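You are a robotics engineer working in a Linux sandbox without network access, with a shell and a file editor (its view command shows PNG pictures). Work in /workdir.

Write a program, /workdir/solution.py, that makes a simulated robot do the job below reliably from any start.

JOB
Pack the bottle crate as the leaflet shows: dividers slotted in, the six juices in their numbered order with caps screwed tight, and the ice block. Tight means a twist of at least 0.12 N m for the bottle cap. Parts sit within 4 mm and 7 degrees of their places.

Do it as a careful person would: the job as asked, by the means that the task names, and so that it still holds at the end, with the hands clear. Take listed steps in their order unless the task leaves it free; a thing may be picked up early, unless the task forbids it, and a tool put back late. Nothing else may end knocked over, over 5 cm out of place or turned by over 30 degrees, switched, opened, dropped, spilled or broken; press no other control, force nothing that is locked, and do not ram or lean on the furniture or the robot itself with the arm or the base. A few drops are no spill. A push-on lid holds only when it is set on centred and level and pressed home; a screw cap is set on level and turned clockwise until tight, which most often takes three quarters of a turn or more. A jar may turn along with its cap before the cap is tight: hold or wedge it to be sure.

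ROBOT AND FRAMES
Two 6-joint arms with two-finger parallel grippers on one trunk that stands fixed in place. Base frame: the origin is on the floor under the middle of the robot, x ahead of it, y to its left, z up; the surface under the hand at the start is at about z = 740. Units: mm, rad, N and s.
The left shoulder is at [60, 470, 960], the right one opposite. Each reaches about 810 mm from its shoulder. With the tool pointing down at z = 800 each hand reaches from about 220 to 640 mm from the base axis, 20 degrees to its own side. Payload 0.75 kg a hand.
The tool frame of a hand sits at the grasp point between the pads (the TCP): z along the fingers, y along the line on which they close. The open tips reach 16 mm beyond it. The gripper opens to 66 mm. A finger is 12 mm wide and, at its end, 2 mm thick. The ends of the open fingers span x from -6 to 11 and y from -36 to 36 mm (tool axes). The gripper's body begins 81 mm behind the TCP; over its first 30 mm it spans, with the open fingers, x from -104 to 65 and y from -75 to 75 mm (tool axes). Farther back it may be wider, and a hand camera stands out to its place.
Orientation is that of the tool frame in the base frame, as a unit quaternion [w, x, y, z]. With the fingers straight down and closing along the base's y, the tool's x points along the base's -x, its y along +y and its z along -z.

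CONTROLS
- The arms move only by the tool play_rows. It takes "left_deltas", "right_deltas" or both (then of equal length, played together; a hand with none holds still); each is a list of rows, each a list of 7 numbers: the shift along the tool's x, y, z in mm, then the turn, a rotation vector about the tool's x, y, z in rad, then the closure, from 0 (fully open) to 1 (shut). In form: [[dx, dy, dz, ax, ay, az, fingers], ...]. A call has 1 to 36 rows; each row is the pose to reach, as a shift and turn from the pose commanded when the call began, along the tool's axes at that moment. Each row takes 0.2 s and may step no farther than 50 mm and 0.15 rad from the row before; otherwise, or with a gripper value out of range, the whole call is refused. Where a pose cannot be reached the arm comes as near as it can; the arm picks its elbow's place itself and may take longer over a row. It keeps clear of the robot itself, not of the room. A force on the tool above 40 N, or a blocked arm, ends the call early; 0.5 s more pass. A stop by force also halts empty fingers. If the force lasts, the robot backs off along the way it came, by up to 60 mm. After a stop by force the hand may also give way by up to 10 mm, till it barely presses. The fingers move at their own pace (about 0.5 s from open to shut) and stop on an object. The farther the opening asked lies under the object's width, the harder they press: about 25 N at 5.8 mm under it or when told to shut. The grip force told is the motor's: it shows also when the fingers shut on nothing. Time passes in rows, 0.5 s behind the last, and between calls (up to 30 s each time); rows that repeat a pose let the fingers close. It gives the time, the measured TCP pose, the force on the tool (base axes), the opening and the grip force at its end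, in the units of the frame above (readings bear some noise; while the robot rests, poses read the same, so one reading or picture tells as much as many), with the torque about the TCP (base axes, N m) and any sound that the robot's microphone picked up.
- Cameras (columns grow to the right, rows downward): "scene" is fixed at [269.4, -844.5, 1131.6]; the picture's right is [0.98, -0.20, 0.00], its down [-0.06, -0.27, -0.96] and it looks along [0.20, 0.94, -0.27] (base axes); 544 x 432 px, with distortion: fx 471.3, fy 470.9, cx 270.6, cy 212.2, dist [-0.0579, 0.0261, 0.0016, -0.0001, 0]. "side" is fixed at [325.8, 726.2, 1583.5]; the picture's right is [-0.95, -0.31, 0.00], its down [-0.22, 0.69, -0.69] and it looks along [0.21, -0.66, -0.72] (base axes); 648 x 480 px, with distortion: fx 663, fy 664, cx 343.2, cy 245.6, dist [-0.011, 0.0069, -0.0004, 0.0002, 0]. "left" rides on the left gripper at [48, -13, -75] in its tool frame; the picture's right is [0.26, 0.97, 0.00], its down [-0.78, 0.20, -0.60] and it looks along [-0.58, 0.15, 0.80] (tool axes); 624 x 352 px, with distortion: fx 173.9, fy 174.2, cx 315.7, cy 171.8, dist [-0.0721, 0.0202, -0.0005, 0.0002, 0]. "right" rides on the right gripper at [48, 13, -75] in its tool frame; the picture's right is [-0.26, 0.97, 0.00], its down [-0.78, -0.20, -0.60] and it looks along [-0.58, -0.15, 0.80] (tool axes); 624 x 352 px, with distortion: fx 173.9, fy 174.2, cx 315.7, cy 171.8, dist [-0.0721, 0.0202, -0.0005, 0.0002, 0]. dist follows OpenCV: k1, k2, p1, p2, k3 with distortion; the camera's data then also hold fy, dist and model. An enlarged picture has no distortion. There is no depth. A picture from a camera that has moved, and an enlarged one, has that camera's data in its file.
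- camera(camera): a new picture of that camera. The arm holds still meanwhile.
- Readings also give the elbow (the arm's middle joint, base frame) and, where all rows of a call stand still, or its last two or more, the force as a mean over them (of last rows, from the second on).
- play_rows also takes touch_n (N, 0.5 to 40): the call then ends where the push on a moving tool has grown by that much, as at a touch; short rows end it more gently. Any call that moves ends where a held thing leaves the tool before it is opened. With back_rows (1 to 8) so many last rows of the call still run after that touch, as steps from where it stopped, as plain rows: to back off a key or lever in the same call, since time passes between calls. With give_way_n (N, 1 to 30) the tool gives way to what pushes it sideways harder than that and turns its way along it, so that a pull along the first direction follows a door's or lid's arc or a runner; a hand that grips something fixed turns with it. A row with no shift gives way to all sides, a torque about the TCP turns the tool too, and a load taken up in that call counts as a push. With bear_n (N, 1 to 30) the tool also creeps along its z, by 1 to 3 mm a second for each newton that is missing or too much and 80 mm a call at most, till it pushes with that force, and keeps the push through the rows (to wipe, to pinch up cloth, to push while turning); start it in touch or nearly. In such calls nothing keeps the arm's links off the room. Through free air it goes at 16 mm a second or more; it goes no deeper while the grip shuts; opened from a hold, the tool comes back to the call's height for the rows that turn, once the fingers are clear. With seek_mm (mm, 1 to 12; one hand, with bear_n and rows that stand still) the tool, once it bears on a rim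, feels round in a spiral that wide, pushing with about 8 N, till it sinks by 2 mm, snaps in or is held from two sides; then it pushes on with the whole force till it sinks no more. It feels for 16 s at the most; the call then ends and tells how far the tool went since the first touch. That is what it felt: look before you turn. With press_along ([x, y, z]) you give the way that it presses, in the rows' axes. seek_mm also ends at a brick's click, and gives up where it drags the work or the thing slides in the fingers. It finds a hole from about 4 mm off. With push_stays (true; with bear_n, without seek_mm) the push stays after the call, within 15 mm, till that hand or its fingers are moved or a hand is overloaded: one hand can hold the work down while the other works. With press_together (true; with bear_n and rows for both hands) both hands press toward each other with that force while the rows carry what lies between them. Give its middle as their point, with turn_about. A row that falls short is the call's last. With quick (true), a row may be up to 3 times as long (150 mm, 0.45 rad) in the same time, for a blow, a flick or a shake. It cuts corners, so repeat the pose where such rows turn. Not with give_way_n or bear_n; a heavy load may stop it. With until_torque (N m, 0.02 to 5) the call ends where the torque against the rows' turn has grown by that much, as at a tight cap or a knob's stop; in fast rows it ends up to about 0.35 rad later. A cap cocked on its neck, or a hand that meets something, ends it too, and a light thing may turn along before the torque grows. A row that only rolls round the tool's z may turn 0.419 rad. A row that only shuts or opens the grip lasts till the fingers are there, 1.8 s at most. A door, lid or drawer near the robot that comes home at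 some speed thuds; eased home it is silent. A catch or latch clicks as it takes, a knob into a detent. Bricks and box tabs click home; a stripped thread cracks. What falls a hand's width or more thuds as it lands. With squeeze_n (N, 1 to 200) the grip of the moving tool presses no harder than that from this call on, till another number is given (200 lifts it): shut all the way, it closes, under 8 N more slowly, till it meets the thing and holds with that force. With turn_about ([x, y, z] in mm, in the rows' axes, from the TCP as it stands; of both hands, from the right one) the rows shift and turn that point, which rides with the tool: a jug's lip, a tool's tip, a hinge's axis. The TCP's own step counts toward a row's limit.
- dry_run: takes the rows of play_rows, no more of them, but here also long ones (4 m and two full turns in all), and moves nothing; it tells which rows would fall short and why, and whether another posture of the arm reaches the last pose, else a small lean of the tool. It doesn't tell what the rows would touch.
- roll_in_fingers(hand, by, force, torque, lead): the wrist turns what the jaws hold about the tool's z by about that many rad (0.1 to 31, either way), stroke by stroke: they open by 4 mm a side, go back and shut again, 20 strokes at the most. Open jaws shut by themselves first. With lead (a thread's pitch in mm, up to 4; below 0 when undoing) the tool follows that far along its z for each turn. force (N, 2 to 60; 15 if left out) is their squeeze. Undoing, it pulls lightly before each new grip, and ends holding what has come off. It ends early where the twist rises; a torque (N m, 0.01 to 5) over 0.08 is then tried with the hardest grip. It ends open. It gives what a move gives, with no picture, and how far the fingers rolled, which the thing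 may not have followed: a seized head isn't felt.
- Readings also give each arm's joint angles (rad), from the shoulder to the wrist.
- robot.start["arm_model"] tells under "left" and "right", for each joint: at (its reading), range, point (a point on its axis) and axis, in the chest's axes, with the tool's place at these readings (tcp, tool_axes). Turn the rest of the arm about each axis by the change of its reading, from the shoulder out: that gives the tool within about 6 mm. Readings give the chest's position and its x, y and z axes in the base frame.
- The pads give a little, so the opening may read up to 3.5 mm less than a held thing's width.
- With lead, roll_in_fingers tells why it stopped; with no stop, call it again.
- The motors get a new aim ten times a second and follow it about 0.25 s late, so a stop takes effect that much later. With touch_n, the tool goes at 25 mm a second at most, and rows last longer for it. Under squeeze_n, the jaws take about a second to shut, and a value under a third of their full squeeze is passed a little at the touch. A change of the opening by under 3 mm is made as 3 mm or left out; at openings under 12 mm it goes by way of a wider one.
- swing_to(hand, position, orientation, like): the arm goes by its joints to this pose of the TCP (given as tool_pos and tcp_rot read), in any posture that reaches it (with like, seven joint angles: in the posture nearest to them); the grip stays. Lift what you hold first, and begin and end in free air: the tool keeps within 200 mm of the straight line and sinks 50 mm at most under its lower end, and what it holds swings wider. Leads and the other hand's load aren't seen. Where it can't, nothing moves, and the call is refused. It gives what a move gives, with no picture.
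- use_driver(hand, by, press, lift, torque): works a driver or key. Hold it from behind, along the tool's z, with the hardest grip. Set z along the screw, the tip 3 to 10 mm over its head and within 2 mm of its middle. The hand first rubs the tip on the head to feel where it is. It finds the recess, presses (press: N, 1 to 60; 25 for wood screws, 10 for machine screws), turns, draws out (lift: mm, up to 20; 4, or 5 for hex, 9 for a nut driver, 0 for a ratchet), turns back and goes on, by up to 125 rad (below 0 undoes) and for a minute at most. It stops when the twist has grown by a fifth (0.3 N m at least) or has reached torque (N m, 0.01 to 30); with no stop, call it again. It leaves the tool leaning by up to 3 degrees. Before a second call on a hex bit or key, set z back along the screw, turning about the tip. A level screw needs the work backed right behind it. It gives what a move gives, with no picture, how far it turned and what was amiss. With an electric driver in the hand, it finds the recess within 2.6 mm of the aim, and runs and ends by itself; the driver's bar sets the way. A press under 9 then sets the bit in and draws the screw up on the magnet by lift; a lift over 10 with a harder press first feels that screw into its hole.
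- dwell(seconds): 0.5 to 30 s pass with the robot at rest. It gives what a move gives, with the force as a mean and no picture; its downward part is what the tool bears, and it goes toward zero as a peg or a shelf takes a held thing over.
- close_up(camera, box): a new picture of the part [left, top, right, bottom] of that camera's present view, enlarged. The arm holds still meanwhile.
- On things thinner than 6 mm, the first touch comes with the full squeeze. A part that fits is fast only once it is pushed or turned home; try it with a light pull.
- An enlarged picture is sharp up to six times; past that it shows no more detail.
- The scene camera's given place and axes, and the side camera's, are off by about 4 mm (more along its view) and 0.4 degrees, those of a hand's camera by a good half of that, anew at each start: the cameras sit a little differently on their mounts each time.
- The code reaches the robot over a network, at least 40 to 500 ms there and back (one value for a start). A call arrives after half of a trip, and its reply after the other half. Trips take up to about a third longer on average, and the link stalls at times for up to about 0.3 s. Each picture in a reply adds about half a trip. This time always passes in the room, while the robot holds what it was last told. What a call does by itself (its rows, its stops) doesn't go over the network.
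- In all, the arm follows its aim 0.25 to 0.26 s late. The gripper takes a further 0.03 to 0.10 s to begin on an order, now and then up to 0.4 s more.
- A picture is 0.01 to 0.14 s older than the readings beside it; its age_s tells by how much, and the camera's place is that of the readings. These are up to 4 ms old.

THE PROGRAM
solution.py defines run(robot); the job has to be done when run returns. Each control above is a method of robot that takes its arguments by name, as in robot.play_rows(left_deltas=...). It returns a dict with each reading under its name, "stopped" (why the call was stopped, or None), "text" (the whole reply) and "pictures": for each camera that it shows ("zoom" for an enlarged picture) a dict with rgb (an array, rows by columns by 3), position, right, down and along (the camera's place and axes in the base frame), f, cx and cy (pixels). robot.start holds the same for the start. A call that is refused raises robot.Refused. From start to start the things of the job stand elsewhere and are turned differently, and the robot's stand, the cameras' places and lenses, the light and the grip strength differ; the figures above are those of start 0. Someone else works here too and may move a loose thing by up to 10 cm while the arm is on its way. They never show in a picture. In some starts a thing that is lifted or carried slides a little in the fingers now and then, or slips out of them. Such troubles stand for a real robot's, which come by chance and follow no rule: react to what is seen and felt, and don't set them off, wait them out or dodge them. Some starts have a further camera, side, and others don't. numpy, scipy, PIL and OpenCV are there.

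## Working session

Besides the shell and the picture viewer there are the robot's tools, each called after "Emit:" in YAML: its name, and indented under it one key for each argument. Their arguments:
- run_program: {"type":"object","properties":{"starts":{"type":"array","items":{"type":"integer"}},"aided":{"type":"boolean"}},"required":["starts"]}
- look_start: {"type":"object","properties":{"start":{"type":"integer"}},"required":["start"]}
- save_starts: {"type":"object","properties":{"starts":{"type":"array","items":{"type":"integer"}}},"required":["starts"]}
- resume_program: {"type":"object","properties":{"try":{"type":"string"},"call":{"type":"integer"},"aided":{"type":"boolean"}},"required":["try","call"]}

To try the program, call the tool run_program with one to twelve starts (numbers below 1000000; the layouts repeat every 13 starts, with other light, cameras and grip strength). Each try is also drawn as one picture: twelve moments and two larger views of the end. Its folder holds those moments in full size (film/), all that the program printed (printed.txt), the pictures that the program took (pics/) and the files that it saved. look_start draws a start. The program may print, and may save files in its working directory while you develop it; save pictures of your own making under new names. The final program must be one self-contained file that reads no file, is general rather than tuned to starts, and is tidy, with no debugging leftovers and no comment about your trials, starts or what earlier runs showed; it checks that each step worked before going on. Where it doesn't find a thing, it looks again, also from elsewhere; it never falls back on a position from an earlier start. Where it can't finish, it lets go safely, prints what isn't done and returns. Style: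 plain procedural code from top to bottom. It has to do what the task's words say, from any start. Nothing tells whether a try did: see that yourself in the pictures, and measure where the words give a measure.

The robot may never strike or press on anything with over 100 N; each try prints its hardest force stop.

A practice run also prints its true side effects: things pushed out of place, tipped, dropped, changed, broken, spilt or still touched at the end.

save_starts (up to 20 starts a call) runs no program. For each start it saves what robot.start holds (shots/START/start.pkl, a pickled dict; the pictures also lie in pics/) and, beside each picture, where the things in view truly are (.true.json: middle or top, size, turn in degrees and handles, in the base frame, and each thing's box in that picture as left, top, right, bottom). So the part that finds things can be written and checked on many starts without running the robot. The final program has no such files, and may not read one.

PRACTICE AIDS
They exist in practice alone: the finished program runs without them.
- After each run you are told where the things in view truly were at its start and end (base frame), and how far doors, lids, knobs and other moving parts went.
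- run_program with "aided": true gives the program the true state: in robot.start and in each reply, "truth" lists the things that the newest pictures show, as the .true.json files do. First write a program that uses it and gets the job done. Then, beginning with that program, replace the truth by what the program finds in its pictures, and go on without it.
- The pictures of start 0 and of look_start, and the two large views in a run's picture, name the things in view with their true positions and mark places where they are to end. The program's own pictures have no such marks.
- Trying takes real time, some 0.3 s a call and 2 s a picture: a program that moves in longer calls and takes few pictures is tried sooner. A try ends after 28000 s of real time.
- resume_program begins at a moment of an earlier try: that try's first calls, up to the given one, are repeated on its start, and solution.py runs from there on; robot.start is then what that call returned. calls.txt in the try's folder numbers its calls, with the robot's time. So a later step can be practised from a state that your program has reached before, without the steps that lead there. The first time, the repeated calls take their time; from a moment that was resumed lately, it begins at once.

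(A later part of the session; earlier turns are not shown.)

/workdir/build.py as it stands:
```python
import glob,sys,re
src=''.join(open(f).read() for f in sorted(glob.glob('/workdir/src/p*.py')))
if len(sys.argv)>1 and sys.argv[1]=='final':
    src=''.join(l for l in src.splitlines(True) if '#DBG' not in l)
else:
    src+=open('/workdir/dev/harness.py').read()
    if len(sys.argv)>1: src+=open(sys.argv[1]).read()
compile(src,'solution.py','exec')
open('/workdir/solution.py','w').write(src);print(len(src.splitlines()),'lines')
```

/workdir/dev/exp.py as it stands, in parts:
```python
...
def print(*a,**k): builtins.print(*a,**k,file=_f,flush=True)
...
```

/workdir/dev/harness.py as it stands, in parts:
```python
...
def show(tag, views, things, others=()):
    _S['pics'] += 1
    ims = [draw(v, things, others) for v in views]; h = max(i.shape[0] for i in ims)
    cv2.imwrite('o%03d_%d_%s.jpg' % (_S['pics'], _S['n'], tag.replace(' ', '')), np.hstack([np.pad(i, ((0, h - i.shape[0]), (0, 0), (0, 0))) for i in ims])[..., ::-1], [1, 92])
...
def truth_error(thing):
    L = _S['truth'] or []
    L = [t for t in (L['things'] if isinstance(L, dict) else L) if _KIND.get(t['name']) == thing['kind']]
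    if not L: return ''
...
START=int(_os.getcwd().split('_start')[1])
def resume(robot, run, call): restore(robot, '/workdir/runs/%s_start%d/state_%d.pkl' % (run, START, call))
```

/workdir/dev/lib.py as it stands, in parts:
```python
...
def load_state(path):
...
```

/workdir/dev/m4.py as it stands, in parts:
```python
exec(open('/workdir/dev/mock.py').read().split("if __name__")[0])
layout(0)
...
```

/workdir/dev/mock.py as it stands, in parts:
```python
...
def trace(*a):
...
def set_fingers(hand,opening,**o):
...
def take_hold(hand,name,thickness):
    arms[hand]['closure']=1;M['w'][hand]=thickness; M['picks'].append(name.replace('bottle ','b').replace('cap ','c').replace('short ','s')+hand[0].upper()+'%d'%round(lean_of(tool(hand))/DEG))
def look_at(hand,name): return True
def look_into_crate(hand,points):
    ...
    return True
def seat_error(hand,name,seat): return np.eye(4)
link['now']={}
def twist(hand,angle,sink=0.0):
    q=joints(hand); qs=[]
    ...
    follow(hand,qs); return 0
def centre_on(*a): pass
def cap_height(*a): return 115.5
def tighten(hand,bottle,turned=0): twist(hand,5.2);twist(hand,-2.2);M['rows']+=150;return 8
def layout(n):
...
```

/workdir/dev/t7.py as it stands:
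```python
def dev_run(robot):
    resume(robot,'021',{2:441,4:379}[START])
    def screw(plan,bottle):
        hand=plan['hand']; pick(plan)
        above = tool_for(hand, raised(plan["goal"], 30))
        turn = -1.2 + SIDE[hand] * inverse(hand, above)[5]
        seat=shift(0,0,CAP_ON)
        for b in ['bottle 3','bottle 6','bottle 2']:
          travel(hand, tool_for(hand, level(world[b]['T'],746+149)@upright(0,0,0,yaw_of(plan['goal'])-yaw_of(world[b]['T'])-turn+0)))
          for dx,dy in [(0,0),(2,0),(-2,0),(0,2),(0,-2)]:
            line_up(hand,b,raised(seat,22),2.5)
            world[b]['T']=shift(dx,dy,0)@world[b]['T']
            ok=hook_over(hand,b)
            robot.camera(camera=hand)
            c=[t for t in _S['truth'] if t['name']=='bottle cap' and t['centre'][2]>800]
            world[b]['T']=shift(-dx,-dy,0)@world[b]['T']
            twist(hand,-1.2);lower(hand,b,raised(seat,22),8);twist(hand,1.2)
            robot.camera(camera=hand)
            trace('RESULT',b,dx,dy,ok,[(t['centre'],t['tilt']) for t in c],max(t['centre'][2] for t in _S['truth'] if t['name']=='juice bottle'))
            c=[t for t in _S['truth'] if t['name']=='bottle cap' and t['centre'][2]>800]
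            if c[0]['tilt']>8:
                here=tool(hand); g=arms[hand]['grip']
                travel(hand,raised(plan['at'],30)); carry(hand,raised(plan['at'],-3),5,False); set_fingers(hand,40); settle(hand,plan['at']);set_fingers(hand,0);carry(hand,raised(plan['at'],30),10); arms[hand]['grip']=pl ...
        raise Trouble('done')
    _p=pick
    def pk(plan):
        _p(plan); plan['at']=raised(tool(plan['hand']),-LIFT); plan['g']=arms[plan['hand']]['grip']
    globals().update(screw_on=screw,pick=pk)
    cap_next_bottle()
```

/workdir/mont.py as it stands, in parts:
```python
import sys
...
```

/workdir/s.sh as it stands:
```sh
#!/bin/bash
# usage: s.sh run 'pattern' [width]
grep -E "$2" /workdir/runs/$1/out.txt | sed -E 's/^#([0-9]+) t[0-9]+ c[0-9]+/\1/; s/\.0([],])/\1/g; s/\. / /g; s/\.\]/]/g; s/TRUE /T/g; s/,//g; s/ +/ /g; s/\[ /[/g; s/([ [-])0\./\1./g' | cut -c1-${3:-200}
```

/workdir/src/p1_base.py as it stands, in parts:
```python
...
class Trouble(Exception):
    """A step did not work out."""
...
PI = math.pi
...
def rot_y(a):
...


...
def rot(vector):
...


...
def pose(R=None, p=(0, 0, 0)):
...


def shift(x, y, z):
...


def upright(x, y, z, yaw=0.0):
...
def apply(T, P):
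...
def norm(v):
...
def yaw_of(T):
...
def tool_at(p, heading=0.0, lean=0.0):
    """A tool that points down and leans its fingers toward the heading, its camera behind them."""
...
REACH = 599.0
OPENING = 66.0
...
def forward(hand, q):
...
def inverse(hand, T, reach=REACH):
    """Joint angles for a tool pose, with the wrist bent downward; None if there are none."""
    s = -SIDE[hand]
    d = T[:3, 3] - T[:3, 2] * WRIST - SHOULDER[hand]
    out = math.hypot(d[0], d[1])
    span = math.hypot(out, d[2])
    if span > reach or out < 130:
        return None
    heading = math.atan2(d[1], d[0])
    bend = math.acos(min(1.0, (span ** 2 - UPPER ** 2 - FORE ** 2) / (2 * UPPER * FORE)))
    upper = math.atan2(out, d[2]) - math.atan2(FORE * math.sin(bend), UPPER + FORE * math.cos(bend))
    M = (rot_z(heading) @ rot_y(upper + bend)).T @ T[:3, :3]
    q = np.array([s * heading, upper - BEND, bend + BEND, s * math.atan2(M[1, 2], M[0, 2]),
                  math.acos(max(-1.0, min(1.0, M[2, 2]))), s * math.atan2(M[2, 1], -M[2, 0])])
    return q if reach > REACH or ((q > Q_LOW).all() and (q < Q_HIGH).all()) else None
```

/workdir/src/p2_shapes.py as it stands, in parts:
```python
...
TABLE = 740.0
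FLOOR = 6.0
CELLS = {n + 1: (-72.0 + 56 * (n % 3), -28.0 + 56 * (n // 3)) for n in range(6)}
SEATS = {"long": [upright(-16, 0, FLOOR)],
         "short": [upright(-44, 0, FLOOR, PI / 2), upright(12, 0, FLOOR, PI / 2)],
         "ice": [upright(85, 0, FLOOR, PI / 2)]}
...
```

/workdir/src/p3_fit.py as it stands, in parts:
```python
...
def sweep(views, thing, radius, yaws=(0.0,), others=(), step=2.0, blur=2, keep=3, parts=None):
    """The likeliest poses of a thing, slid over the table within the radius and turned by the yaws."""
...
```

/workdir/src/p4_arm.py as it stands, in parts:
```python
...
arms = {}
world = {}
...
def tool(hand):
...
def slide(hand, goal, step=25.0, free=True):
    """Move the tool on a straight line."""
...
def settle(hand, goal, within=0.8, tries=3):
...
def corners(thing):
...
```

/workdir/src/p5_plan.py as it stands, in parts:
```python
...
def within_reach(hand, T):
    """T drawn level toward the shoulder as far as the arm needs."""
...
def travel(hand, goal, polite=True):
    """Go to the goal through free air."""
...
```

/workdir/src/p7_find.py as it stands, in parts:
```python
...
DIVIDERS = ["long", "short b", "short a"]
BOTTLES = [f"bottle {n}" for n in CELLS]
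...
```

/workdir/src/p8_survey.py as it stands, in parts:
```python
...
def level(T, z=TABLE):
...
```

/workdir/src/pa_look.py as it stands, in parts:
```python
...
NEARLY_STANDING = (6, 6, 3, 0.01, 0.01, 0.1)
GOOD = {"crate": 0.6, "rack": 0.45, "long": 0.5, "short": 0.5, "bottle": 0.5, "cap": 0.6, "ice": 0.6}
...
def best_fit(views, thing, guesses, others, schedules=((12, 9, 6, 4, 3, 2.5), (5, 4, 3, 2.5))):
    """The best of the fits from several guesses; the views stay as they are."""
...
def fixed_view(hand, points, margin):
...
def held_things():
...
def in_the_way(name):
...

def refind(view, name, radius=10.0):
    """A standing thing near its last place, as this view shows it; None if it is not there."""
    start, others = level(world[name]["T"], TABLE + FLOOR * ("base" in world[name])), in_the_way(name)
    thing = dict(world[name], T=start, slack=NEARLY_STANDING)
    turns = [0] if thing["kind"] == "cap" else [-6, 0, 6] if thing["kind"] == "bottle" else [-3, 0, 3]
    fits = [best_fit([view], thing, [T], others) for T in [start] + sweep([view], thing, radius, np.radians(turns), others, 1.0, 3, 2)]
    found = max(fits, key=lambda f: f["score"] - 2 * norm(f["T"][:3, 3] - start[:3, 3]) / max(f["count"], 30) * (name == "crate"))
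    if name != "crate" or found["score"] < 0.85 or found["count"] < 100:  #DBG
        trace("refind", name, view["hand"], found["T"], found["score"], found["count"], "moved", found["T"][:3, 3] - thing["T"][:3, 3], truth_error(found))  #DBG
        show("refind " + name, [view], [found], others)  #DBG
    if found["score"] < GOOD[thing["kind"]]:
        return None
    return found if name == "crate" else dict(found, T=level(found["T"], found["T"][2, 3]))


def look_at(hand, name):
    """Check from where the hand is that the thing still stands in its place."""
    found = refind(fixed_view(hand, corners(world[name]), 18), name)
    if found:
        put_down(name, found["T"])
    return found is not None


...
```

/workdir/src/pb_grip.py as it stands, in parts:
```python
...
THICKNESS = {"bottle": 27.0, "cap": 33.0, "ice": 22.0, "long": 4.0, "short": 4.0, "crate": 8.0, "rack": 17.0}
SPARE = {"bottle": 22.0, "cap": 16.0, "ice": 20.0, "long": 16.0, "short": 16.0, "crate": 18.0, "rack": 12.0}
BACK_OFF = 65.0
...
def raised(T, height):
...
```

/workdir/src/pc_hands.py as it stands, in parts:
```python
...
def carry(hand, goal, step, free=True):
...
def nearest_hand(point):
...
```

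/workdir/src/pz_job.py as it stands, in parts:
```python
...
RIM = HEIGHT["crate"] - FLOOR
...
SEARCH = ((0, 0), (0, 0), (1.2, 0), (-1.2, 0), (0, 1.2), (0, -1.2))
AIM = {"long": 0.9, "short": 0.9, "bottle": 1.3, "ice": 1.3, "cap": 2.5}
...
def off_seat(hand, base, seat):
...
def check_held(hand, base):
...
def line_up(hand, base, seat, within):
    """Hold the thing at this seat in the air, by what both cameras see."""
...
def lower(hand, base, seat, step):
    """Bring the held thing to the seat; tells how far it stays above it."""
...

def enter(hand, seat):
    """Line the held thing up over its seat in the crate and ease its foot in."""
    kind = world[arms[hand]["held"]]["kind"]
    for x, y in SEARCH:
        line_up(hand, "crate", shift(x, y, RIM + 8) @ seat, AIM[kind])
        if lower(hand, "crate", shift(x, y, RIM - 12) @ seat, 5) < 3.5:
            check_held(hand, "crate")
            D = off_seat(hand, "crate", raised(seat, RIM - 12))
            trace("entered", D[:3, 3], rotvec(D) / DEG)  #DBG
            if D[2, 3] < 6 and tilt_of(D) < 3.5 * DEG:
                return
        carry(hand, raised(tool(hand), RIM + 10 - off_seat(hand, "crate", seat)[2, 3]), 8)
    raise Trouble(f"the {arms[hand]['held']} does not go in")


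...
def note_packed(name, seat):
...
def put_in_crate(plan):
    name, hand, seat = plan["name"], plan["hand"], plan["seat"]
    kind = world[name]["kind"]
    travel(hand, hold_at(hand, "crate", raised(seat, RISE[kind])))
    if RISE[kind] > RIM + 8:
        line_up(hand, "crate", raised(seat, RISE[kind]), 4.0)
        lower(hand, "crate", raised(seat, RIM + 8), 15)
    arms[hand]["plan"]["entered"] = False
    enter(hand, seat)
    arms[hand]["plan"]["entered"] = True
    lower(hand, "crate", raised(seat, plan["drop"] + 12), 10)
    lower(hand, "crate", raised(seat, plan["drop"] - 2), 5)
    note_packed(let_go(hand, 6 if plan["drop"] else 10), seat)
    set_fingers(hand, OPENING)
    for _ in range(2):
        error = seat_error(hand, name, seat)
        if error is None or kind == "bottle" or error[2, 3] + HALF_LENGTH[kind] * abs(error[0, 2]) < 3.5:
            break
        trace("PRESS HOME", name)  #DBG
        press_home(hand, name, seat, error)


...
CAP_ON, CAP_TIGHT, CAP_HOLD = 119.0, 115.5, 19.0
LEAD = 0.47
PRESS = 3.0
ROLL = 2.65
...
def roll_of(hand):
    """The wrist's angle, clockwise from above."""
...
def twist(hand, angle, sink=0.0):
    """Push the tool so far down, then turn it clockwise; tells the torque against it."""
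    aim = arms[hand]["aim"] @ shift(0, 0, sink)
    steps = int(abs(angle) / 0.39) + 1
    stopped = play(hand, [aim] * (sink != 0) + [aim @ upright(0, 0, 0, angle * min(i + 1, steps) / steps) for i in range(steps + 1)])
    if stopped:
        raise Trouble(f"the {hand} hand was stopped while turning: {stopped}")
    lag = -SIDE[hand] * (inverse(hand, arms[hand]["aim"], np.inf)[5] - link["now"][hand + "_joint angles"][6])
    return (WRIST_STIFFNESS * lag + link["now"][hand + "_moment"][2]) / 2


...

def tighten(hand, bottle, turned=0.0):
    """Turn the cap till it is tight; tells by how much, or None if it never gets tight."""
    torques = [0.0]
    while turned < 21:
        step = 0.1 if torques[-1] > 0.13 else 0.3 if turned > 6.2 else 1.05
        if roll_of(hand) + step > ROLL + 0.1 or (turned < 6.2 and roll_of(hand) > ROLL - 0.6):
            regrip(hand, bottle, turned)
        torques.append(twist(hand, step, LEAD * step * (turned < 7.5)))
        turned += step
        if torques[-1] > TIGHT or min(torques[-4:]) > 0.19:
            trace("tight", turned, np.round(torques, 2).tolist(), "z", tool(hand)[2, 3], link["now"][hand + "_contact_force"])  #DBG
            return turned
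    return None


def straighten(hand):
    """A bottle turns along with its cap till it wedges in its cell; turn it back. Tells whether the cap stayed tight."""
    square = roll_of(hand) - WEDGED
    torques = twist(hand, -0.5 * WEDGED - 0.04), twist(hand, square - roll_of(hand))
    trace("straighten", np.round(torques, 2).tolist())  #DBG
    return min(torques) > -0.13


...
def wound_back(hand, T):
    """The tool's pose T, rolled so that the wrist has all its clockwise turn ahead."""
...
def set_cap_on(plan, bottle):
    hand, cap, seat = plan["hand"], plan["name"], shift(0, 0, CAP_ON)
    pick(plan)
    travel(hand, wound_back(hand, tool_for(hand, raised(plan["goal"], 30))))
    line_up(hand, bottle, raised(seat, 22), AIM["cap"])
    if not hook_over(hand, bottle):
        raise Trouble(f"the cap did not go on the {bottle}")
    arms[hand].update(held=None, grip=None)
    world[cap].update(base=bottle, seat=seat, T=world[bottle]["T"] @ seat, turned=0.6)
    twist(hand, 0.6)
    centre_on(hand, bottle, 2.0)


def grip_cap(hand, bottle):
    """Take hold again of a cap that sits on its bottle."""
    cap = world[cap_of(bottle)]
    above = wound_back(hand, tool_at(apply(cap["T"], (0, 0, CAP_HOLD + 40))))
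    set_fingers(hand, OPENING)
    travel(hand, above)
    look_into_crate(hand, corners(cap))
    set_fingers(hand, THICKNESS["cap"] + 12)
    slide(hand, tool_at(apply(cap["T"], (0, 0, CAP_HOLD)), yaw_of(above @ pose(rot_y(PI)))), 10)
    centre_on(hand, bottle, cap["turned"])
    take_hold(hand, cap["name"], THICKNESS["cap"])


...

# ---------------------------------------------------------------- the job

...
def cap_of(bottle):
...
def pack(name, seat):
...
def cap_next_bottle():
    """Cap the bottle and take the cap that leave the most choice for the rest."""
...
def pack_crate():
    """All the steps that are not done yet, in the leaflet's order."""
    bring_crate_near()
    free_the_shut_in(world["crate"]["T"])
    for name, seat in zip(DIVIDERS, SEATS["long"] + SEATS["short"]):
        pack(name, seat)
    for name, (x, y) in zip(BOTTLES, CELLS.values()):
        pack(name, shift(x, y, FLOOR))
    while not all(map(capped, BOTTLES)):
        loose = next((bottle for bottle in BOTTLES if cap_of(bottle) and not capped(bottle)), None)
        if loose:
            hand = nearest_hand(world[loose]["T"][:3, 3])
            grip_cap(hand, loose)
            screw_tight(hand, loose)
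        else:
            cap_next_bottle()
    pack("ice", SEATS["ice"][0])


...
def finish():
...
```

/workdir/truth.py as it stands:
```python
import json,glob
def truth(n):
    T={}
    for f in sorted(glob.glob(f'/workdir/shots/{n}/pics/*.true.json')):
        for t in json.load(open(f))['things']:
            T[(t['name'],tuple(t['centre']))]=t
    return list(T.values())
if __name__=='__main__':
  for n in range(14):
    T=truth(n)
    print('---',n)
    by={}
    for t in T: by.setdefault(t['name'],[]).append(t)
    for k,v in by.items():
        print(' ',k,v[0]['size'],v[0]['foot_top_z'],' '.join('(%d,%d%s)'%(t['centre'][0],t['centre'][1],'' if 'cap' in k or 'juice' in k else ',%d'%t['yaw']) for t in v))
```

```bash
cd /workdir && ls runs/035_start23/o*_834_* runs/035_start22/o*_16[07]_*; sed -n '555,566p' runs/035_start23/calls.txt; python3 - <<'E'
import cv2,glob,numpy as np
fs=['runs/035_start23/o112_560_fitbottle1.jpg','runs/035_start23/o116_584_fitcap3.jpg']+glob.glob('runs/035_start22/o*_160_fitlong.jpg')
cv2.imwrite('m.png',np.vstack([cv2.imread(f) for f in fs]))
E
```

```text
runs/035_start22/o016_160_refindcrate.jpg
runs/035_start22/o017_160_fitlong.jpg
runs/035_start22/o018_167_refindcrate.jpg
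runs/035_start22/o019_167_fitlong.jpg
runs/035_start23/o148_834_refindcap4.jpg
555 910.8 s play_rows
556 911.7 s play_rows
557 913.2 s play_rows
558 914.3 s play_rows
559 915.1 s close_up
560 916.0 s close_up
561 920.2 s play_rows
562 920.4 s close_up
563 922.1 s play_rows
564 923.6 s play_rows
565 924.5 s play_rows
566 925.5 s play_rows
```

View /workdir/m.png

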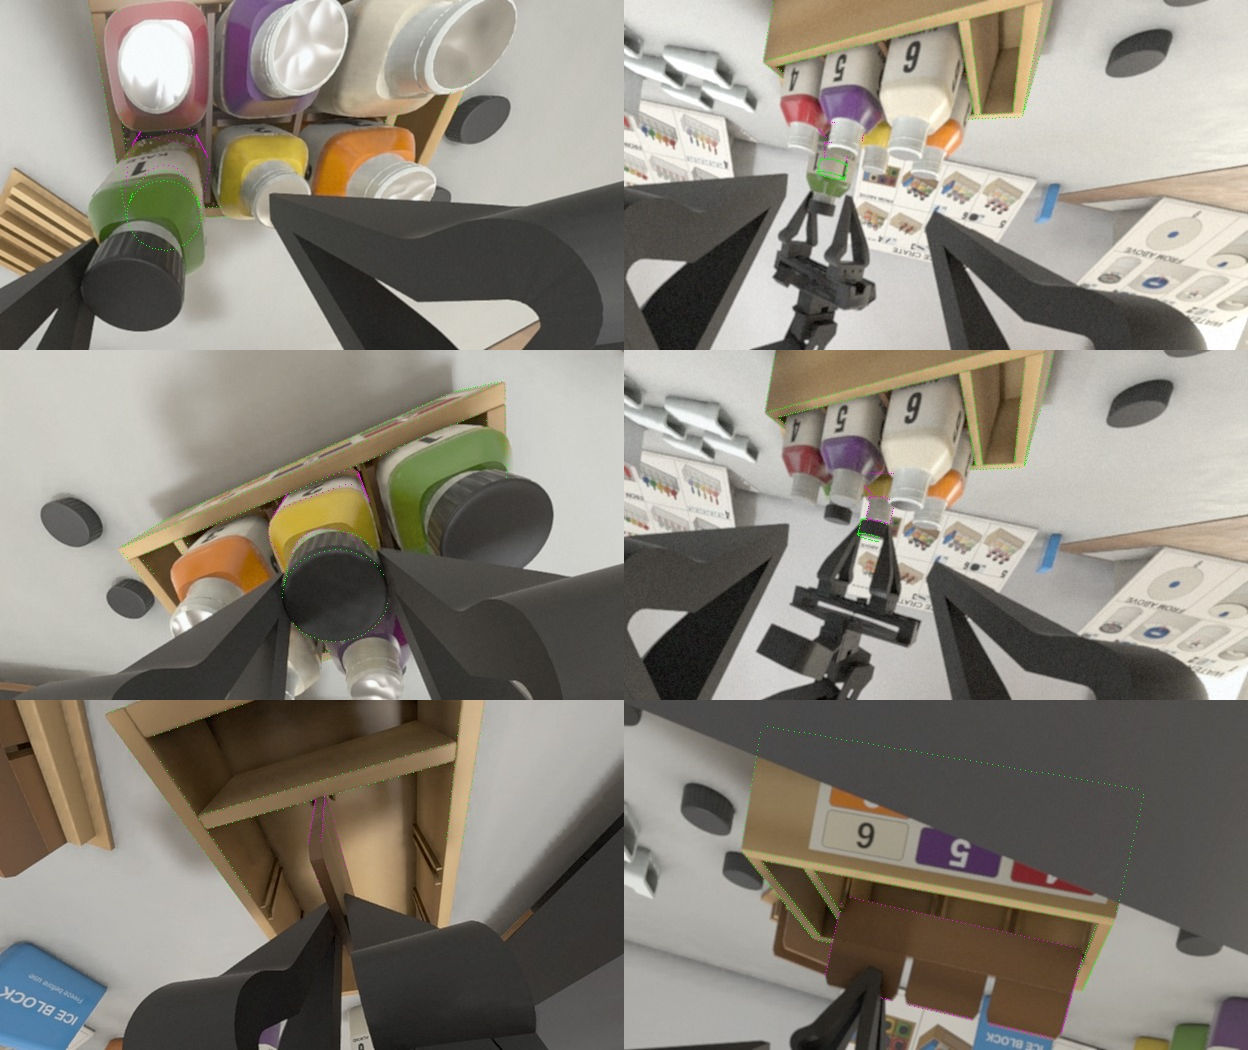

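```bash
cd /workdir && ./s.sh 035_start23 "^#(52[3-9]|5[345][0-9]|57[3-9]) " 150 | grep -v "refind\|plan"; python3 - <<'E'
import pickle,numpy as np
exec(open('/workdir/dev/lib.py').read())
load_state('035_start23/state_560.pkl')
R=pickle.load(open('/workdir/runs/035_start23/rec.pkl','rb'))
for r in R:
    if 526<=r[0]<=558:
        n,fn,held,F,hand,before,q,command,lead,sag,fr,after,off,free=r
        print(n,fn[:2],'from',forward(hand,before)[:3,3].round(1),'want',forward(hand,q)[:3,3].round(1),'got',forward(hand,after)[:3,3].round(1),'cmd',forward(hand,command+off)[:3,3].round(1),F)
E
for r in 21 23; do grep -c centred runs/035_start$r/out.txt; ./s.sh 035_start$r centred | awk '{printf "%s ", substr($0,12)}'; echo; done
```

```text
524 stage [1.9 -1.1 .7] low [.3 -.9 -0 ]
525 stage [1.1 -1.6 -.2] low [.3 -.9 -0 ]
526 stage [1.1 -2.5 -.9] low [.3 -.9 -0 ]
527 stage [.3 -1.4 0 ] low [.3 -.9 -0 ]
528 stage [.1 2.2 4.7] low [.3 -.9 -0 ]
528 hooked [.1 2.2 4.7] [-3.9 -3.6 4.1]
530 held cap 5 [.74 .77] 2 in hand [-.8 .3 1 ] [0 -0 -0] T[424 -87 873] y-66.0 t0 err [-2.6 1.5 .5] -80.3 T[424 -87 810] y-61.0 t0 err [-1.4 1.7 -.7] 
530 sits [.8 -1.2 1.1] .58
534 centred [-.9 2.4 1.7]
544 centred [-.2 -.3 -.4]
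545 shut cap 5 30.50 32.50
553 tight 7.90 [0 .07 .05 .05 .09 .07 .12 .12 .15 .21 .2 .28 .3] z 878.28 [-6.6 -6.5 .2]
555 straighten [-.02 -.05]
575 held cap 3 [.6 .66] 2 in hand [-.1 .1 -.1] [0 -0 -0] T[402 -39 898] y138.0 t0 err [-2 1.8 1.2] -8.7 T[398 -40 810] y116.0 t0 err [0 1.5 1.3] 11.9
575 line up [.8 -1.7 1.6] [.3 .6 -0 ]
578 stage [.7 -.6 -.9] low [.4 -.9 -0 ]
579 stage [2.7 -1.5 .1] low [.4 -.9 -0 ]
526 ['slide', 'carry'] from [422.  -93.6 890. ] want [419.9 -89.2 887.8] got [421.  -91.7 886.9] cmd [423.  -86.6 895. ] [-4.8, -5.3, -1.1]
527 ['slide', 'carry'] from [421.  -91.7 886.9] want [419.1 -86.8 885. ] got [419.4 -88.2 885. ] cmd [422.1 -84.1 892.3] [-5.6, -5.1, -0.5]
528 ['slide', 'carry'] from [419.4 -88.2 885. ] want [419.7 -88.5 879.2] got [419.9 -86.3 883.9] cmd [422.7 -85.7 886.5] [-3.9, -3.6, 4.1]
532 ['slide', 'settle'] from [420.4 -86.4 883.7] want [423.3 -88.5 882. ] got [421.9 -85.9 883.8] cmd [426.  -86.2 886.4] [-5.5, -5.5, 4.9]
533 ['slide', 'settle'] from [421.9 -85.9 883.8] want [423.3 -88.5 882. ] got [422.3 -85.9 883.8] cmd [427.8 -89.3 884.7] [-5.4, -4.5, 5.5]
534 ['slide', 'settle'] from [422.3 -85.9 883.8] want [423.3 -88.5 882. ] got [422.3 -86.1 883.7] cmd [427.  -94.4 879.7] [0.1, 3.5, 11.5]
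542 ['slide', 'settle'] from [425.7 -96.1 870.3] want [423.3 -88.5 880.7] got [423.7 -90.6 875.9] cmd [427.3 -82.1 905.7] [0.0, 0.6, -4.8]
543 ['slide', 'settle'] from [423.7 -90.6 875.9] want [423.3 -88.5 880.7] got [423.7 -88.5 881.9] cmd [427.  -80.8 910.6] [3.6, 4.0, -4.5]
544 ['slide', 'settle'] from [423.7 -88.5 881.9] want [423.3 -88.5 880.7] got [423.1 -88.8 880.4] cmd [425.  -81.9 891.4] [-3.9, -6.4, -2.1]
557 ['slide', 'screw_tight'] from [419.4 -84.  877.5] want [419.4 -84.  922.5] got [418.3 -84.  918.2] cmd [422.9 -81.7 947.7] [0.7, 1.6, -5.2]
9
 [-0 .8 1.1]  [.8 .7 .7]  [-.7 .5 .7]  [.9 1.3 1.2]  [1.1 .9 1.5]  [1.5 1.3 2.2]  [-.9 .6 .6]  [.1 -.3 -.3]  [.5 .2 .7] 
13
 [-.9 2.4 1.7]  [-.2 -.3 -.4]  [-.4 .6 .7]  [.4 -.6 -.2]  [-.4 2.7 3.5]  [.7 .9 1.1]  [-.1 .1 .7]  [.6 .4 .4]  [.7 .5 .9]  [-.1 -.7 .4]  [-.2 1.2 3.5]  [-.2 .9 .6]  [.4 .3 -.6] 
```

```bash
cd /workdir && python3 - <<'E'
def sub(f,*pairs):
    s=open(f).read()
    for a,b in pairs:
        assert a in s,(f,a)
        s=s.replace(a,b)
    open(f,'w').write(s)
def cut(f,a,b,new):
    s=open(f).read(); i=s.index(a); j=s.index(b,i) if b else len(s)
    open(f,'w').write(s[:i]+new+s[j:])
open('dev/ed.py','w').write('''def sub(f,*pairs):
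    f='/workdir/src/'+f+'.py' if '.' not in f else f
    s=open(f).read()
    for a,b in pairs:
        assert a in s,(f,a)
        s=s.replace(a,b)
    open(f,'w').write(s)
def cut(f,a,b,new):
    f='/workdir/src/'+f+'.py' if '.' not in f else f
    s=open(f).read(); i=s.index(a); j=s.index(b,i+1) if b else len(s)
    open(f,'w').write(s[:i]+new+s[j:])
''')
exec(open('dev/ed.py').read())
sub('p1_base',("if span > reach or out < 130:","if span > reach or (out < 140 and reach <= REACH):"))
sub('pz_job',("[aim] * (sink != 0) +","([aim] if sink else []) +"))
cut('pz_job','def enter(','def seat_error(','''def ease_in(hand, seat, drop):
    """Lower the held thing from the rim to its seat in short steps; tells whether nothing held it up."""
    if lower(hand, "crate", raised(seat, RIM - 13), 5) > 4:
        return False
    check_held(hand, "crate")
    foot = corners(dict(held_things()[0], T=off_seat(hand, "crate", raised(seat, RIM - 13))))[::2]
    trace("entered", foot[:, 2].max(), foot.mean(0))  #DBG
    if foot[:, 2].max() > 5:
        return False
    arms[hand]["plan"]["entered"] = True
    heights = np.linspace(RIM - 13, drop - 2, 4 if drop else 5)[1:]
    return all(lower(hand, "crate", raised(seat, height), 6) < 5 + max(2 - height, 0) / 2 for height in heights)


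def enter(hand, seat, drop):
    """Line the held thing up over its seat in the crate and ease it in; where it catches, try a little to each side."""
    kind = world[arms[hand]["held"]]["kind"]
    for x, y in SEARCH:
        arms[hand]["plan"]["entered"] = False
        line_up(hand, "crate", shift(x, y, RIM + 8) @ seat, AIM[kind])
        if ease_in(hand, shift(x, y, 0) @ seat, drop):
            return
        trace("CAUGHT")  #DBG
        carry(hand, within_reach(hand, raised(tool(hand), RIM + 12 - off_seat(hand, "crate", seat)[2, 3])), 8, False)
    raise Trouble(f"the {arms[hand]['held']} does not go in")


''')
cut('pz_job','    arms[hand]["plan"]["entered"] = False\n    enter(hand, seat)','    note_packed(let_go','    enter(hand, seat, plan["drop"])\n')
cut('pz_job','def centre_on(','def tighten(','''def over_cap(hand, bottle, turned):
    """The tool's pose over the middle of the bottle's cell, at the height of a cap that was turned so far."""
    height = max(CAP_ON - LEAD * turned, CAP_TIGHT) + CAP_HOLD
    return tool_at(apply(world["crate"]["T"], (*CELLS[BOTTLES.index(bottle) + 1], FLOOR + height)), yaw_of(tool(hand) @ pose(rot_y(PI))))


def regrip(hand, bottle, turned):
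    """With the fingers open round the cap, wind the wrist back and grip it."""
    set_fingers(hand, THICKNESS["cap"] + 12)
    settle(hand, over_cap(hand, bottle, turned), 2.0, 2)
    twist(hand, -ROLL - roll_of(hand))
    settle(hand, over_cap(hand, bottle, turned), 1.0)
    trace("centred", tool(hand)[:3, 3] - over_cap(hand, bottle, turned)[:3, 3])  #DBG
    take_hold(hand, cap_of(bottle), THICKNESS["cap"])


''')
sub('pz_job',('''    twist(hand, 0.6)
    centre_on(hand, bottle, 2.0)
''','''    twist(hand, 0.6)
    slide(hand, over_cap(hand, bottle, 2.0), free=False)
'''))
cut('pz_job','def grip_cap(','# ---------------------------------------------------------------- the job','''def grip_cap(hand, bottle, turned):
    """Come down on a cap that sits on its bottle and grip it."""
    set_fingers(hand, THICKNESS["cap"] + 12)
    slide(hand, over_cap(hand, bottle, turned), 10)
    regrip(hand, bottle, turned)


def screw_tight(hand, bottle):
    """Screw down the cap that the hand grips and leave the bottle square in its cell; in doubt, grip and try it again."""
    cap = world[cap_of(bottle)]
    for attempt in range(3):
        turned = tighten(hand, bottle, cap["turned"])
        if turned is None:
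            raise Trouble(f"the cap of the {bottle} does not get tight")
        sure = straighten(hand) and (turned > THREAD or turned < cap["turned"] + 1.2)
        cap.update(turned=turned, seat=shift(0, 0, CAP_TIGHT), T=raised(world[bottle]["T"], CAP_TIGHT))
        set_fingers(hand, THICKNESS["cap"] + 12)
        settle(hand, over_cap(hand, bottle, turned), 2.5, 1)
        slide(hand, within_reach(hand, raised(tool(hand), 45)), 15)
        set_fingers(hand, OPENING)
        height = cap_height(hand, bottle)
        if attempt == 2 or (sure and (attempt or (height is not None and height < CAP_TIGHT + 3))):
            break
        trace("RETIGHTEN", sure, height)  #DBG
        grip_cap(hand, bottle, turned)
    cap["tight"] = True


def go_back_to_cap(bottle):
    """Finish a cap that was set on but not seen to be tight."""
    hand, cap = nearest_hand(world[bottle]["T"][:3, 3]), world[cap_of(bottle)]
    travel(hand, wound_back(hand, tool_at(apply(cap["T"], (0, 0, CAP_HOLD + 45)))))
    look_into_crate(hand, corners(cap))
    grip_cap(hand, bottle, cap["turned"])
    screw_tight(hand, bottle)


''')
cut('pz_job','        if loose:\n','    pack("ice"','''        if loose:
            go_back_to_cap(loose)
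        else:
            cap_next_bottle()
''')
sub('pz_job',("LEAD = 0.47\n","LEAD, THREAD = 0.47, 7.5\n"),("(turned < 7.5)","(turned < THREAD)"),("def tighten(hand, bottle, turned=0.0):","def tighten(hand, bottle, turned):"),
    ("turn it back. Tells whether","turn it back. Tells whether"),
    ("    while turned < 21:","    for _ in range(60):"),
    ("0.3 if turned > 6.2 else 1.05","0.3 if 6.2 < turned < 12 else 1.05 if turned < 6.2 else 0.6"))
cut('pa_look','def refind(','def look_at(','''def refind(view, name, radius=10.0):
    """A standing thing near its last place, as this view shows it; None if it is not there."""
    start, others = level(world[name]["T"], TABLE + FLOOR * ("base" in world[name])), in_the_way(name)
    thing = dict(world[name], T=start, slack=NEARLY_STANDING)
    turns = [0] if thing["kind"] == "cap" else [-6, 0, 6] if thing["kind"] == "bottle" else [-3, 0, 3]
    guesses = [start] + sweep([view], thing, radius, np.radians(turns), others, 1.0, 3, 2)
    if name in DIVIDERS:
        guesses += [sweep([view], dict(thing, T=start @ pose(rot((lean, 0, 0)))), radius, [0], others, 1.0, 3, 1)[0] for lean in (-0.09, 0.09)]
    fits = [best_fit([view], thing, [T], others) for T in guesses]
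    found = max(fits, key=lambda f: f["score"] - 2 * norm(f["T"][:3, 3] - start[:3, 3]) / max(f["count"], 30) * (name == "crate"))
    if name != "crate" or found["score"] < 0.7 or found["count"] < 60:  #DBG
        trace("refind", name, view["hand"], found["T"], found["score"], found["count"], "moved", found["T"][:3, 3] - thing["T"][:3, 3], truth_error(found))  #DBG
        show("refind " + name, [view], [found], others)  #DBG
    if found["score"] < GOOD[thing["kind"]]:
        return None
    return found if name == "crate" else dict(found, T=upright(*apply(found["T"], (0, 0, 20))[:2], found["T"][2, 3], yaw_of(found["T"])))


''')
sub('pa_look',('''    found = refind(fixed_view(hand, corners(world[name]), 18), name)
''','''    view = fixed_view(hand, corners(world[name]), 22)
    found = refind(view, name) or refind(view, name, 20.0)
'''))
sub('pb_grip',('"long": 16.0, "short": 16.0','"long": 20.0, "short": 20.0'))
sub('dev/mock.py',("def centre_on(*a): pass\n",""))
open('dev/t9.py','w').write('''def dev_run(robot):
    resume(robot,'021',{2:441,4:379}[START])
    pack("ice", SEATS["ice"][0])
    finish()
''')
E
python3 build.py dev/t9.py
```

```text
2441 lines
```

Emit:
resume_program:
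  try: "021_start2"
  call: 441
  aided: true

```text
start 2: the program ran to its end; ended at 674 s after 7 calls; force stops 1, the hardest at 40 N; side effects: day ice is still touched; picture: runs/036_start2/film.png
truly, at the start (base frame, mm): bottle crate middle [536.0, -14.0, 773.0], turned -95.0 degrees; long divider middle [697.0, -311.0, 775.0], turned -85.0 degrees; short divider middle [626.0, -318.0, 775.0], turned -85.0 degrees; short divider middle [662.0, -314.0, 775.0], turned -85.0 degrees; ice block middle [643.0, -13.0, 784.0], turned 93.0 degrees; juice bottle middle [398.0, 60.0, 804.0], turned -39.0 degrees; juice bottle middle [452.0, 237.0, 804.0], turned -104.0 degrees; juice bottle middle [272.0, 223.0, 804.0], turned -147.0 degrees; juice bottle middle [670.0, 170.0, 804.0], turned -76.0 degrees; juice bottle middle [550.0, 174.0, 804.0], turned 97.0 degrees; juice bottle middle [667.0, 91.0, 804.0], turned 104.0 degrees; bottle cap middle [507.0, -185.0, 748.0], turned -84.0 degrees; bottle cap middle [339.0, -266.0, 748.0], turned 26.0 degrees; bottle cap middle [423.0, -181.0, 748.0], turned -77.0 degrees; bottle cap middle [315.0, -148.0, 748.0], turned -50.0 degrees; bottle cap middle [362.0, -77.0, 748.0], turned -27.0 degrees
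truly, at the end (base frame, mm): bottle crate middle [349.0, -39.0, 773.0], turned -52.0 degrees; long divider middle [339.0, -27.0, 775.0], turned -52.0 degrees; short divider middle [356.0, -48.0, 775.0], turned -142.0 degrees; ice block middle [636.0, -33.0, 785.0], turned 58.0 degrees; juice bottle middle [283.0, -1.0, 810.0], turned -50.0 degrees; juice bottle middle [316.0, -43.0, 810.0], turned -141.0 degrees; juice bottle middle [351.0, -88.0, 810.0], turned 128.0 degrees; juice bottle middle [327.0, 35.0, 810.0], turned -141.0 degrees; juice bottle middle [363.0, -10.0, 810.0], turned 36.0 degrees; juice bottle middle [396.0, -52.0, 810.0], turned 122.0 degrees; bottle cap middle [507.0, -185.0, 748.0], turned -84.0 degrees; bottle cap middle [339.0, -266.0, 748.0], turned 26.0 degrees; bottle cap middle [423.0, -181.0, 748.0], turned -77.0 degrees; bottle cap middle [315.0, -148.0, 748.0], turned -50.0 degrees; bottle cap middle [252.0, -220.0, 748.0], turned 67.0 degrees; bottle cap middle [408.0, -318.0, 748.0], turned 143.0 degrees
EXC in travel
    raise Trouble(f"the {hand} arm was held up on its way: {stopped}")
<run_path>.Trouble: the right arm was held up on its way: stopped in row 4 (right hand): the force on the tool passed its limit at 40 N (the readings are from after the stop); the commanded pose is now the measured one
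```

```bash
cd /workdir; ./s.sh 036_start2 "." 170
```

```text
441 plan ice right lean 45.00 cost 3.89 drop .00 <450.0 -440.0 740.0 y94.1 t0.0> []
443 refind ice right <643.9 -10.6 739.3 y93.0 t0.2> .96 180 moved [1.4 1.2 -.7] T[643 -13 784] y93.0 t0 err [1 2.5 -.7] .0
445 at grip ice [.2 -.2 .3] [.1 0 -.2]
446 shut ice 21.70 32.90
448 STOPPED play_rows stopped in row 4 (right hand): the force on the tool passed its limit at 40 N (the readings are from after the stop); the commanded pose is now the 
448 EXC Traceback (most recent call last):
 File "solution.py" line 2431 in run
 dev_run(robot)
 ~~~~~~~^^^^^^^
 File "solution.py" line 2440 in dev_run
 pack("ice" SEATS["ice"][0])
 ~~~~^^^^^^^^^^^^^^^^^^^^^^^^
 File "solution.py" line 2236 in pack
 put_in_crate(next((arm["plan"] for arm in arms.values() if arm["held"] == name) None) or take_for_crate(name seat))
 ~~~~~~~~~~~~~~^^^^^^^^^^^^
 File "solution.py" line 2227 in take_for_crate
 set_aside(name users_of(name world["crate"]["T"]) world["crate"]["T"])
 ~~~~~~~~~^^^^^^^^^^^^^^^^^^^^^^^^^^^^^^^^^^^^^^^^^^^^^^^^^^^^^^^^^^^^^^^^
 File "solution.py" line 1755 in set_aside
 set_down(plan["hand"] plan["goal"])
 ~~~~~~~~^^^^^^^^^^^^^^^^^^^^^^^^^^^^
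 File "solution.py" line 1654 in set_down
 travel(hand tool_for(hand raised(goal 25)))
 ~~~~~~^^^^^^^^^^^^^^^^^^^^^^^^^^^^^^^^^^^^^^^^
 File "solution.py" line 909 in travel
 raise Trouble(f"the {hand} arm was held up on its way: {stopped}")
<run_path>.Trouble: the right arm was held up on its way: stopped in row 4 (right hand): the force on the tool passed its limit at 40 N (the readings are from after the s
448 END
```

```bash
cd /workdir && ls runs/036_start2 runs/036_start2/film | tr '\n' ' '; python3 - <<'E'
import pickle,numpy as np
exec(open('/workdir/dev/lib.py').read())
load_state('021_start2/state_441.pkl')
R=pickle.load(open('/workdir/runs/036_start2/rec.pkl','rb'))
for r in R:
    n,fn,held,F,hand,before,q,command,lead,sag,fr,after,off,free=r
    print(n,fn[:2],'from',forward(hand,before)[:3,3].round(1),'want',forward(hand,q)[:3,3].round(1),'got',forward(hand,after)[:3,3].round(1),'cmd',forward(hand,command+off)[:3,3].round(1),F,after.round(2),lead)
E
python3 mont.py m.png 3 0.8 $(ls runs/036_start2/film/*.png | tail -6)
```

```text
runs/036_start2: calls.txt film film.png o001_443_refindice.jpg out.txt pics printed.txt rec.pkl solution.py  runs/036_start2/film: 00_660s.png 01_660s.png 02_660s.png 03_660s.png 04_660s.png 05_660s.png 06_674s.png 07_674s.png 08_674s.png 09_674s.png 10_674s.png 11_674s.png 442 ['travel', 'approach'] from [ 485.3 -213.6  926.7] want [614.  -73.1 869.1] got [612.5 -72.9 870.1] cmd [618.  -70.3 882.5] [-6.2, -4.3, 1.7] [ 0.54  0.86  1.06  0.56  0.55 -0.79] [ 1.  1. -1. -1. -1.  1.]
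444 ['slide', 'approach'] from [612.5 -72.9 870.1] want [625.4 -56.5 850. ] got [624.5 -56.7 848.8] cmd [629.1 -53.3 861.7] [-8.5, -4.8, 0.7] [ 0.56  0.96  0.92  0.49  0.56 -0.69] [ 1.  1. -1. -1.  1.  1.]
445 ['slide', 'approach'] from [624.5 -56.7 848.8] want [642.  -34.5 822.5] got [642.2 -34.5 822.1] cmd [645.7 -31.2 835.2] [-10.2, -6.1, 2.3] [ 0.58  1.16  0.61  0.41  0.65 -0.58] [ 1.  1. -1. -1.  1.  1.]
447 ['slide', 'carry'] from [641.6 -33.1 822.8] want [641.6 -33.1 852.8] got [643.9 -32.4 856.6] cmd [649.2 -29.6 897. ] [13.1, 7.9, -4.5] [ 0.58  1.13  0.56  0.37  0.72 -0.54] [-0.83 -1.   -1.   -1.    1.    1.  ]
448 ['travel', 'set_down'] from [643.9 -32.4 856.6] want [ 451.6 -465.   847.8] got [619.6 -68.9 820.5] cmd [ 453.9 -466.   849.1] [-9.5, -4.9, -1.0] [ 0.53  1.01  0.9   0.56  0.64 -0.82] [-1.  1.  1.  1. -1. -1.]
```

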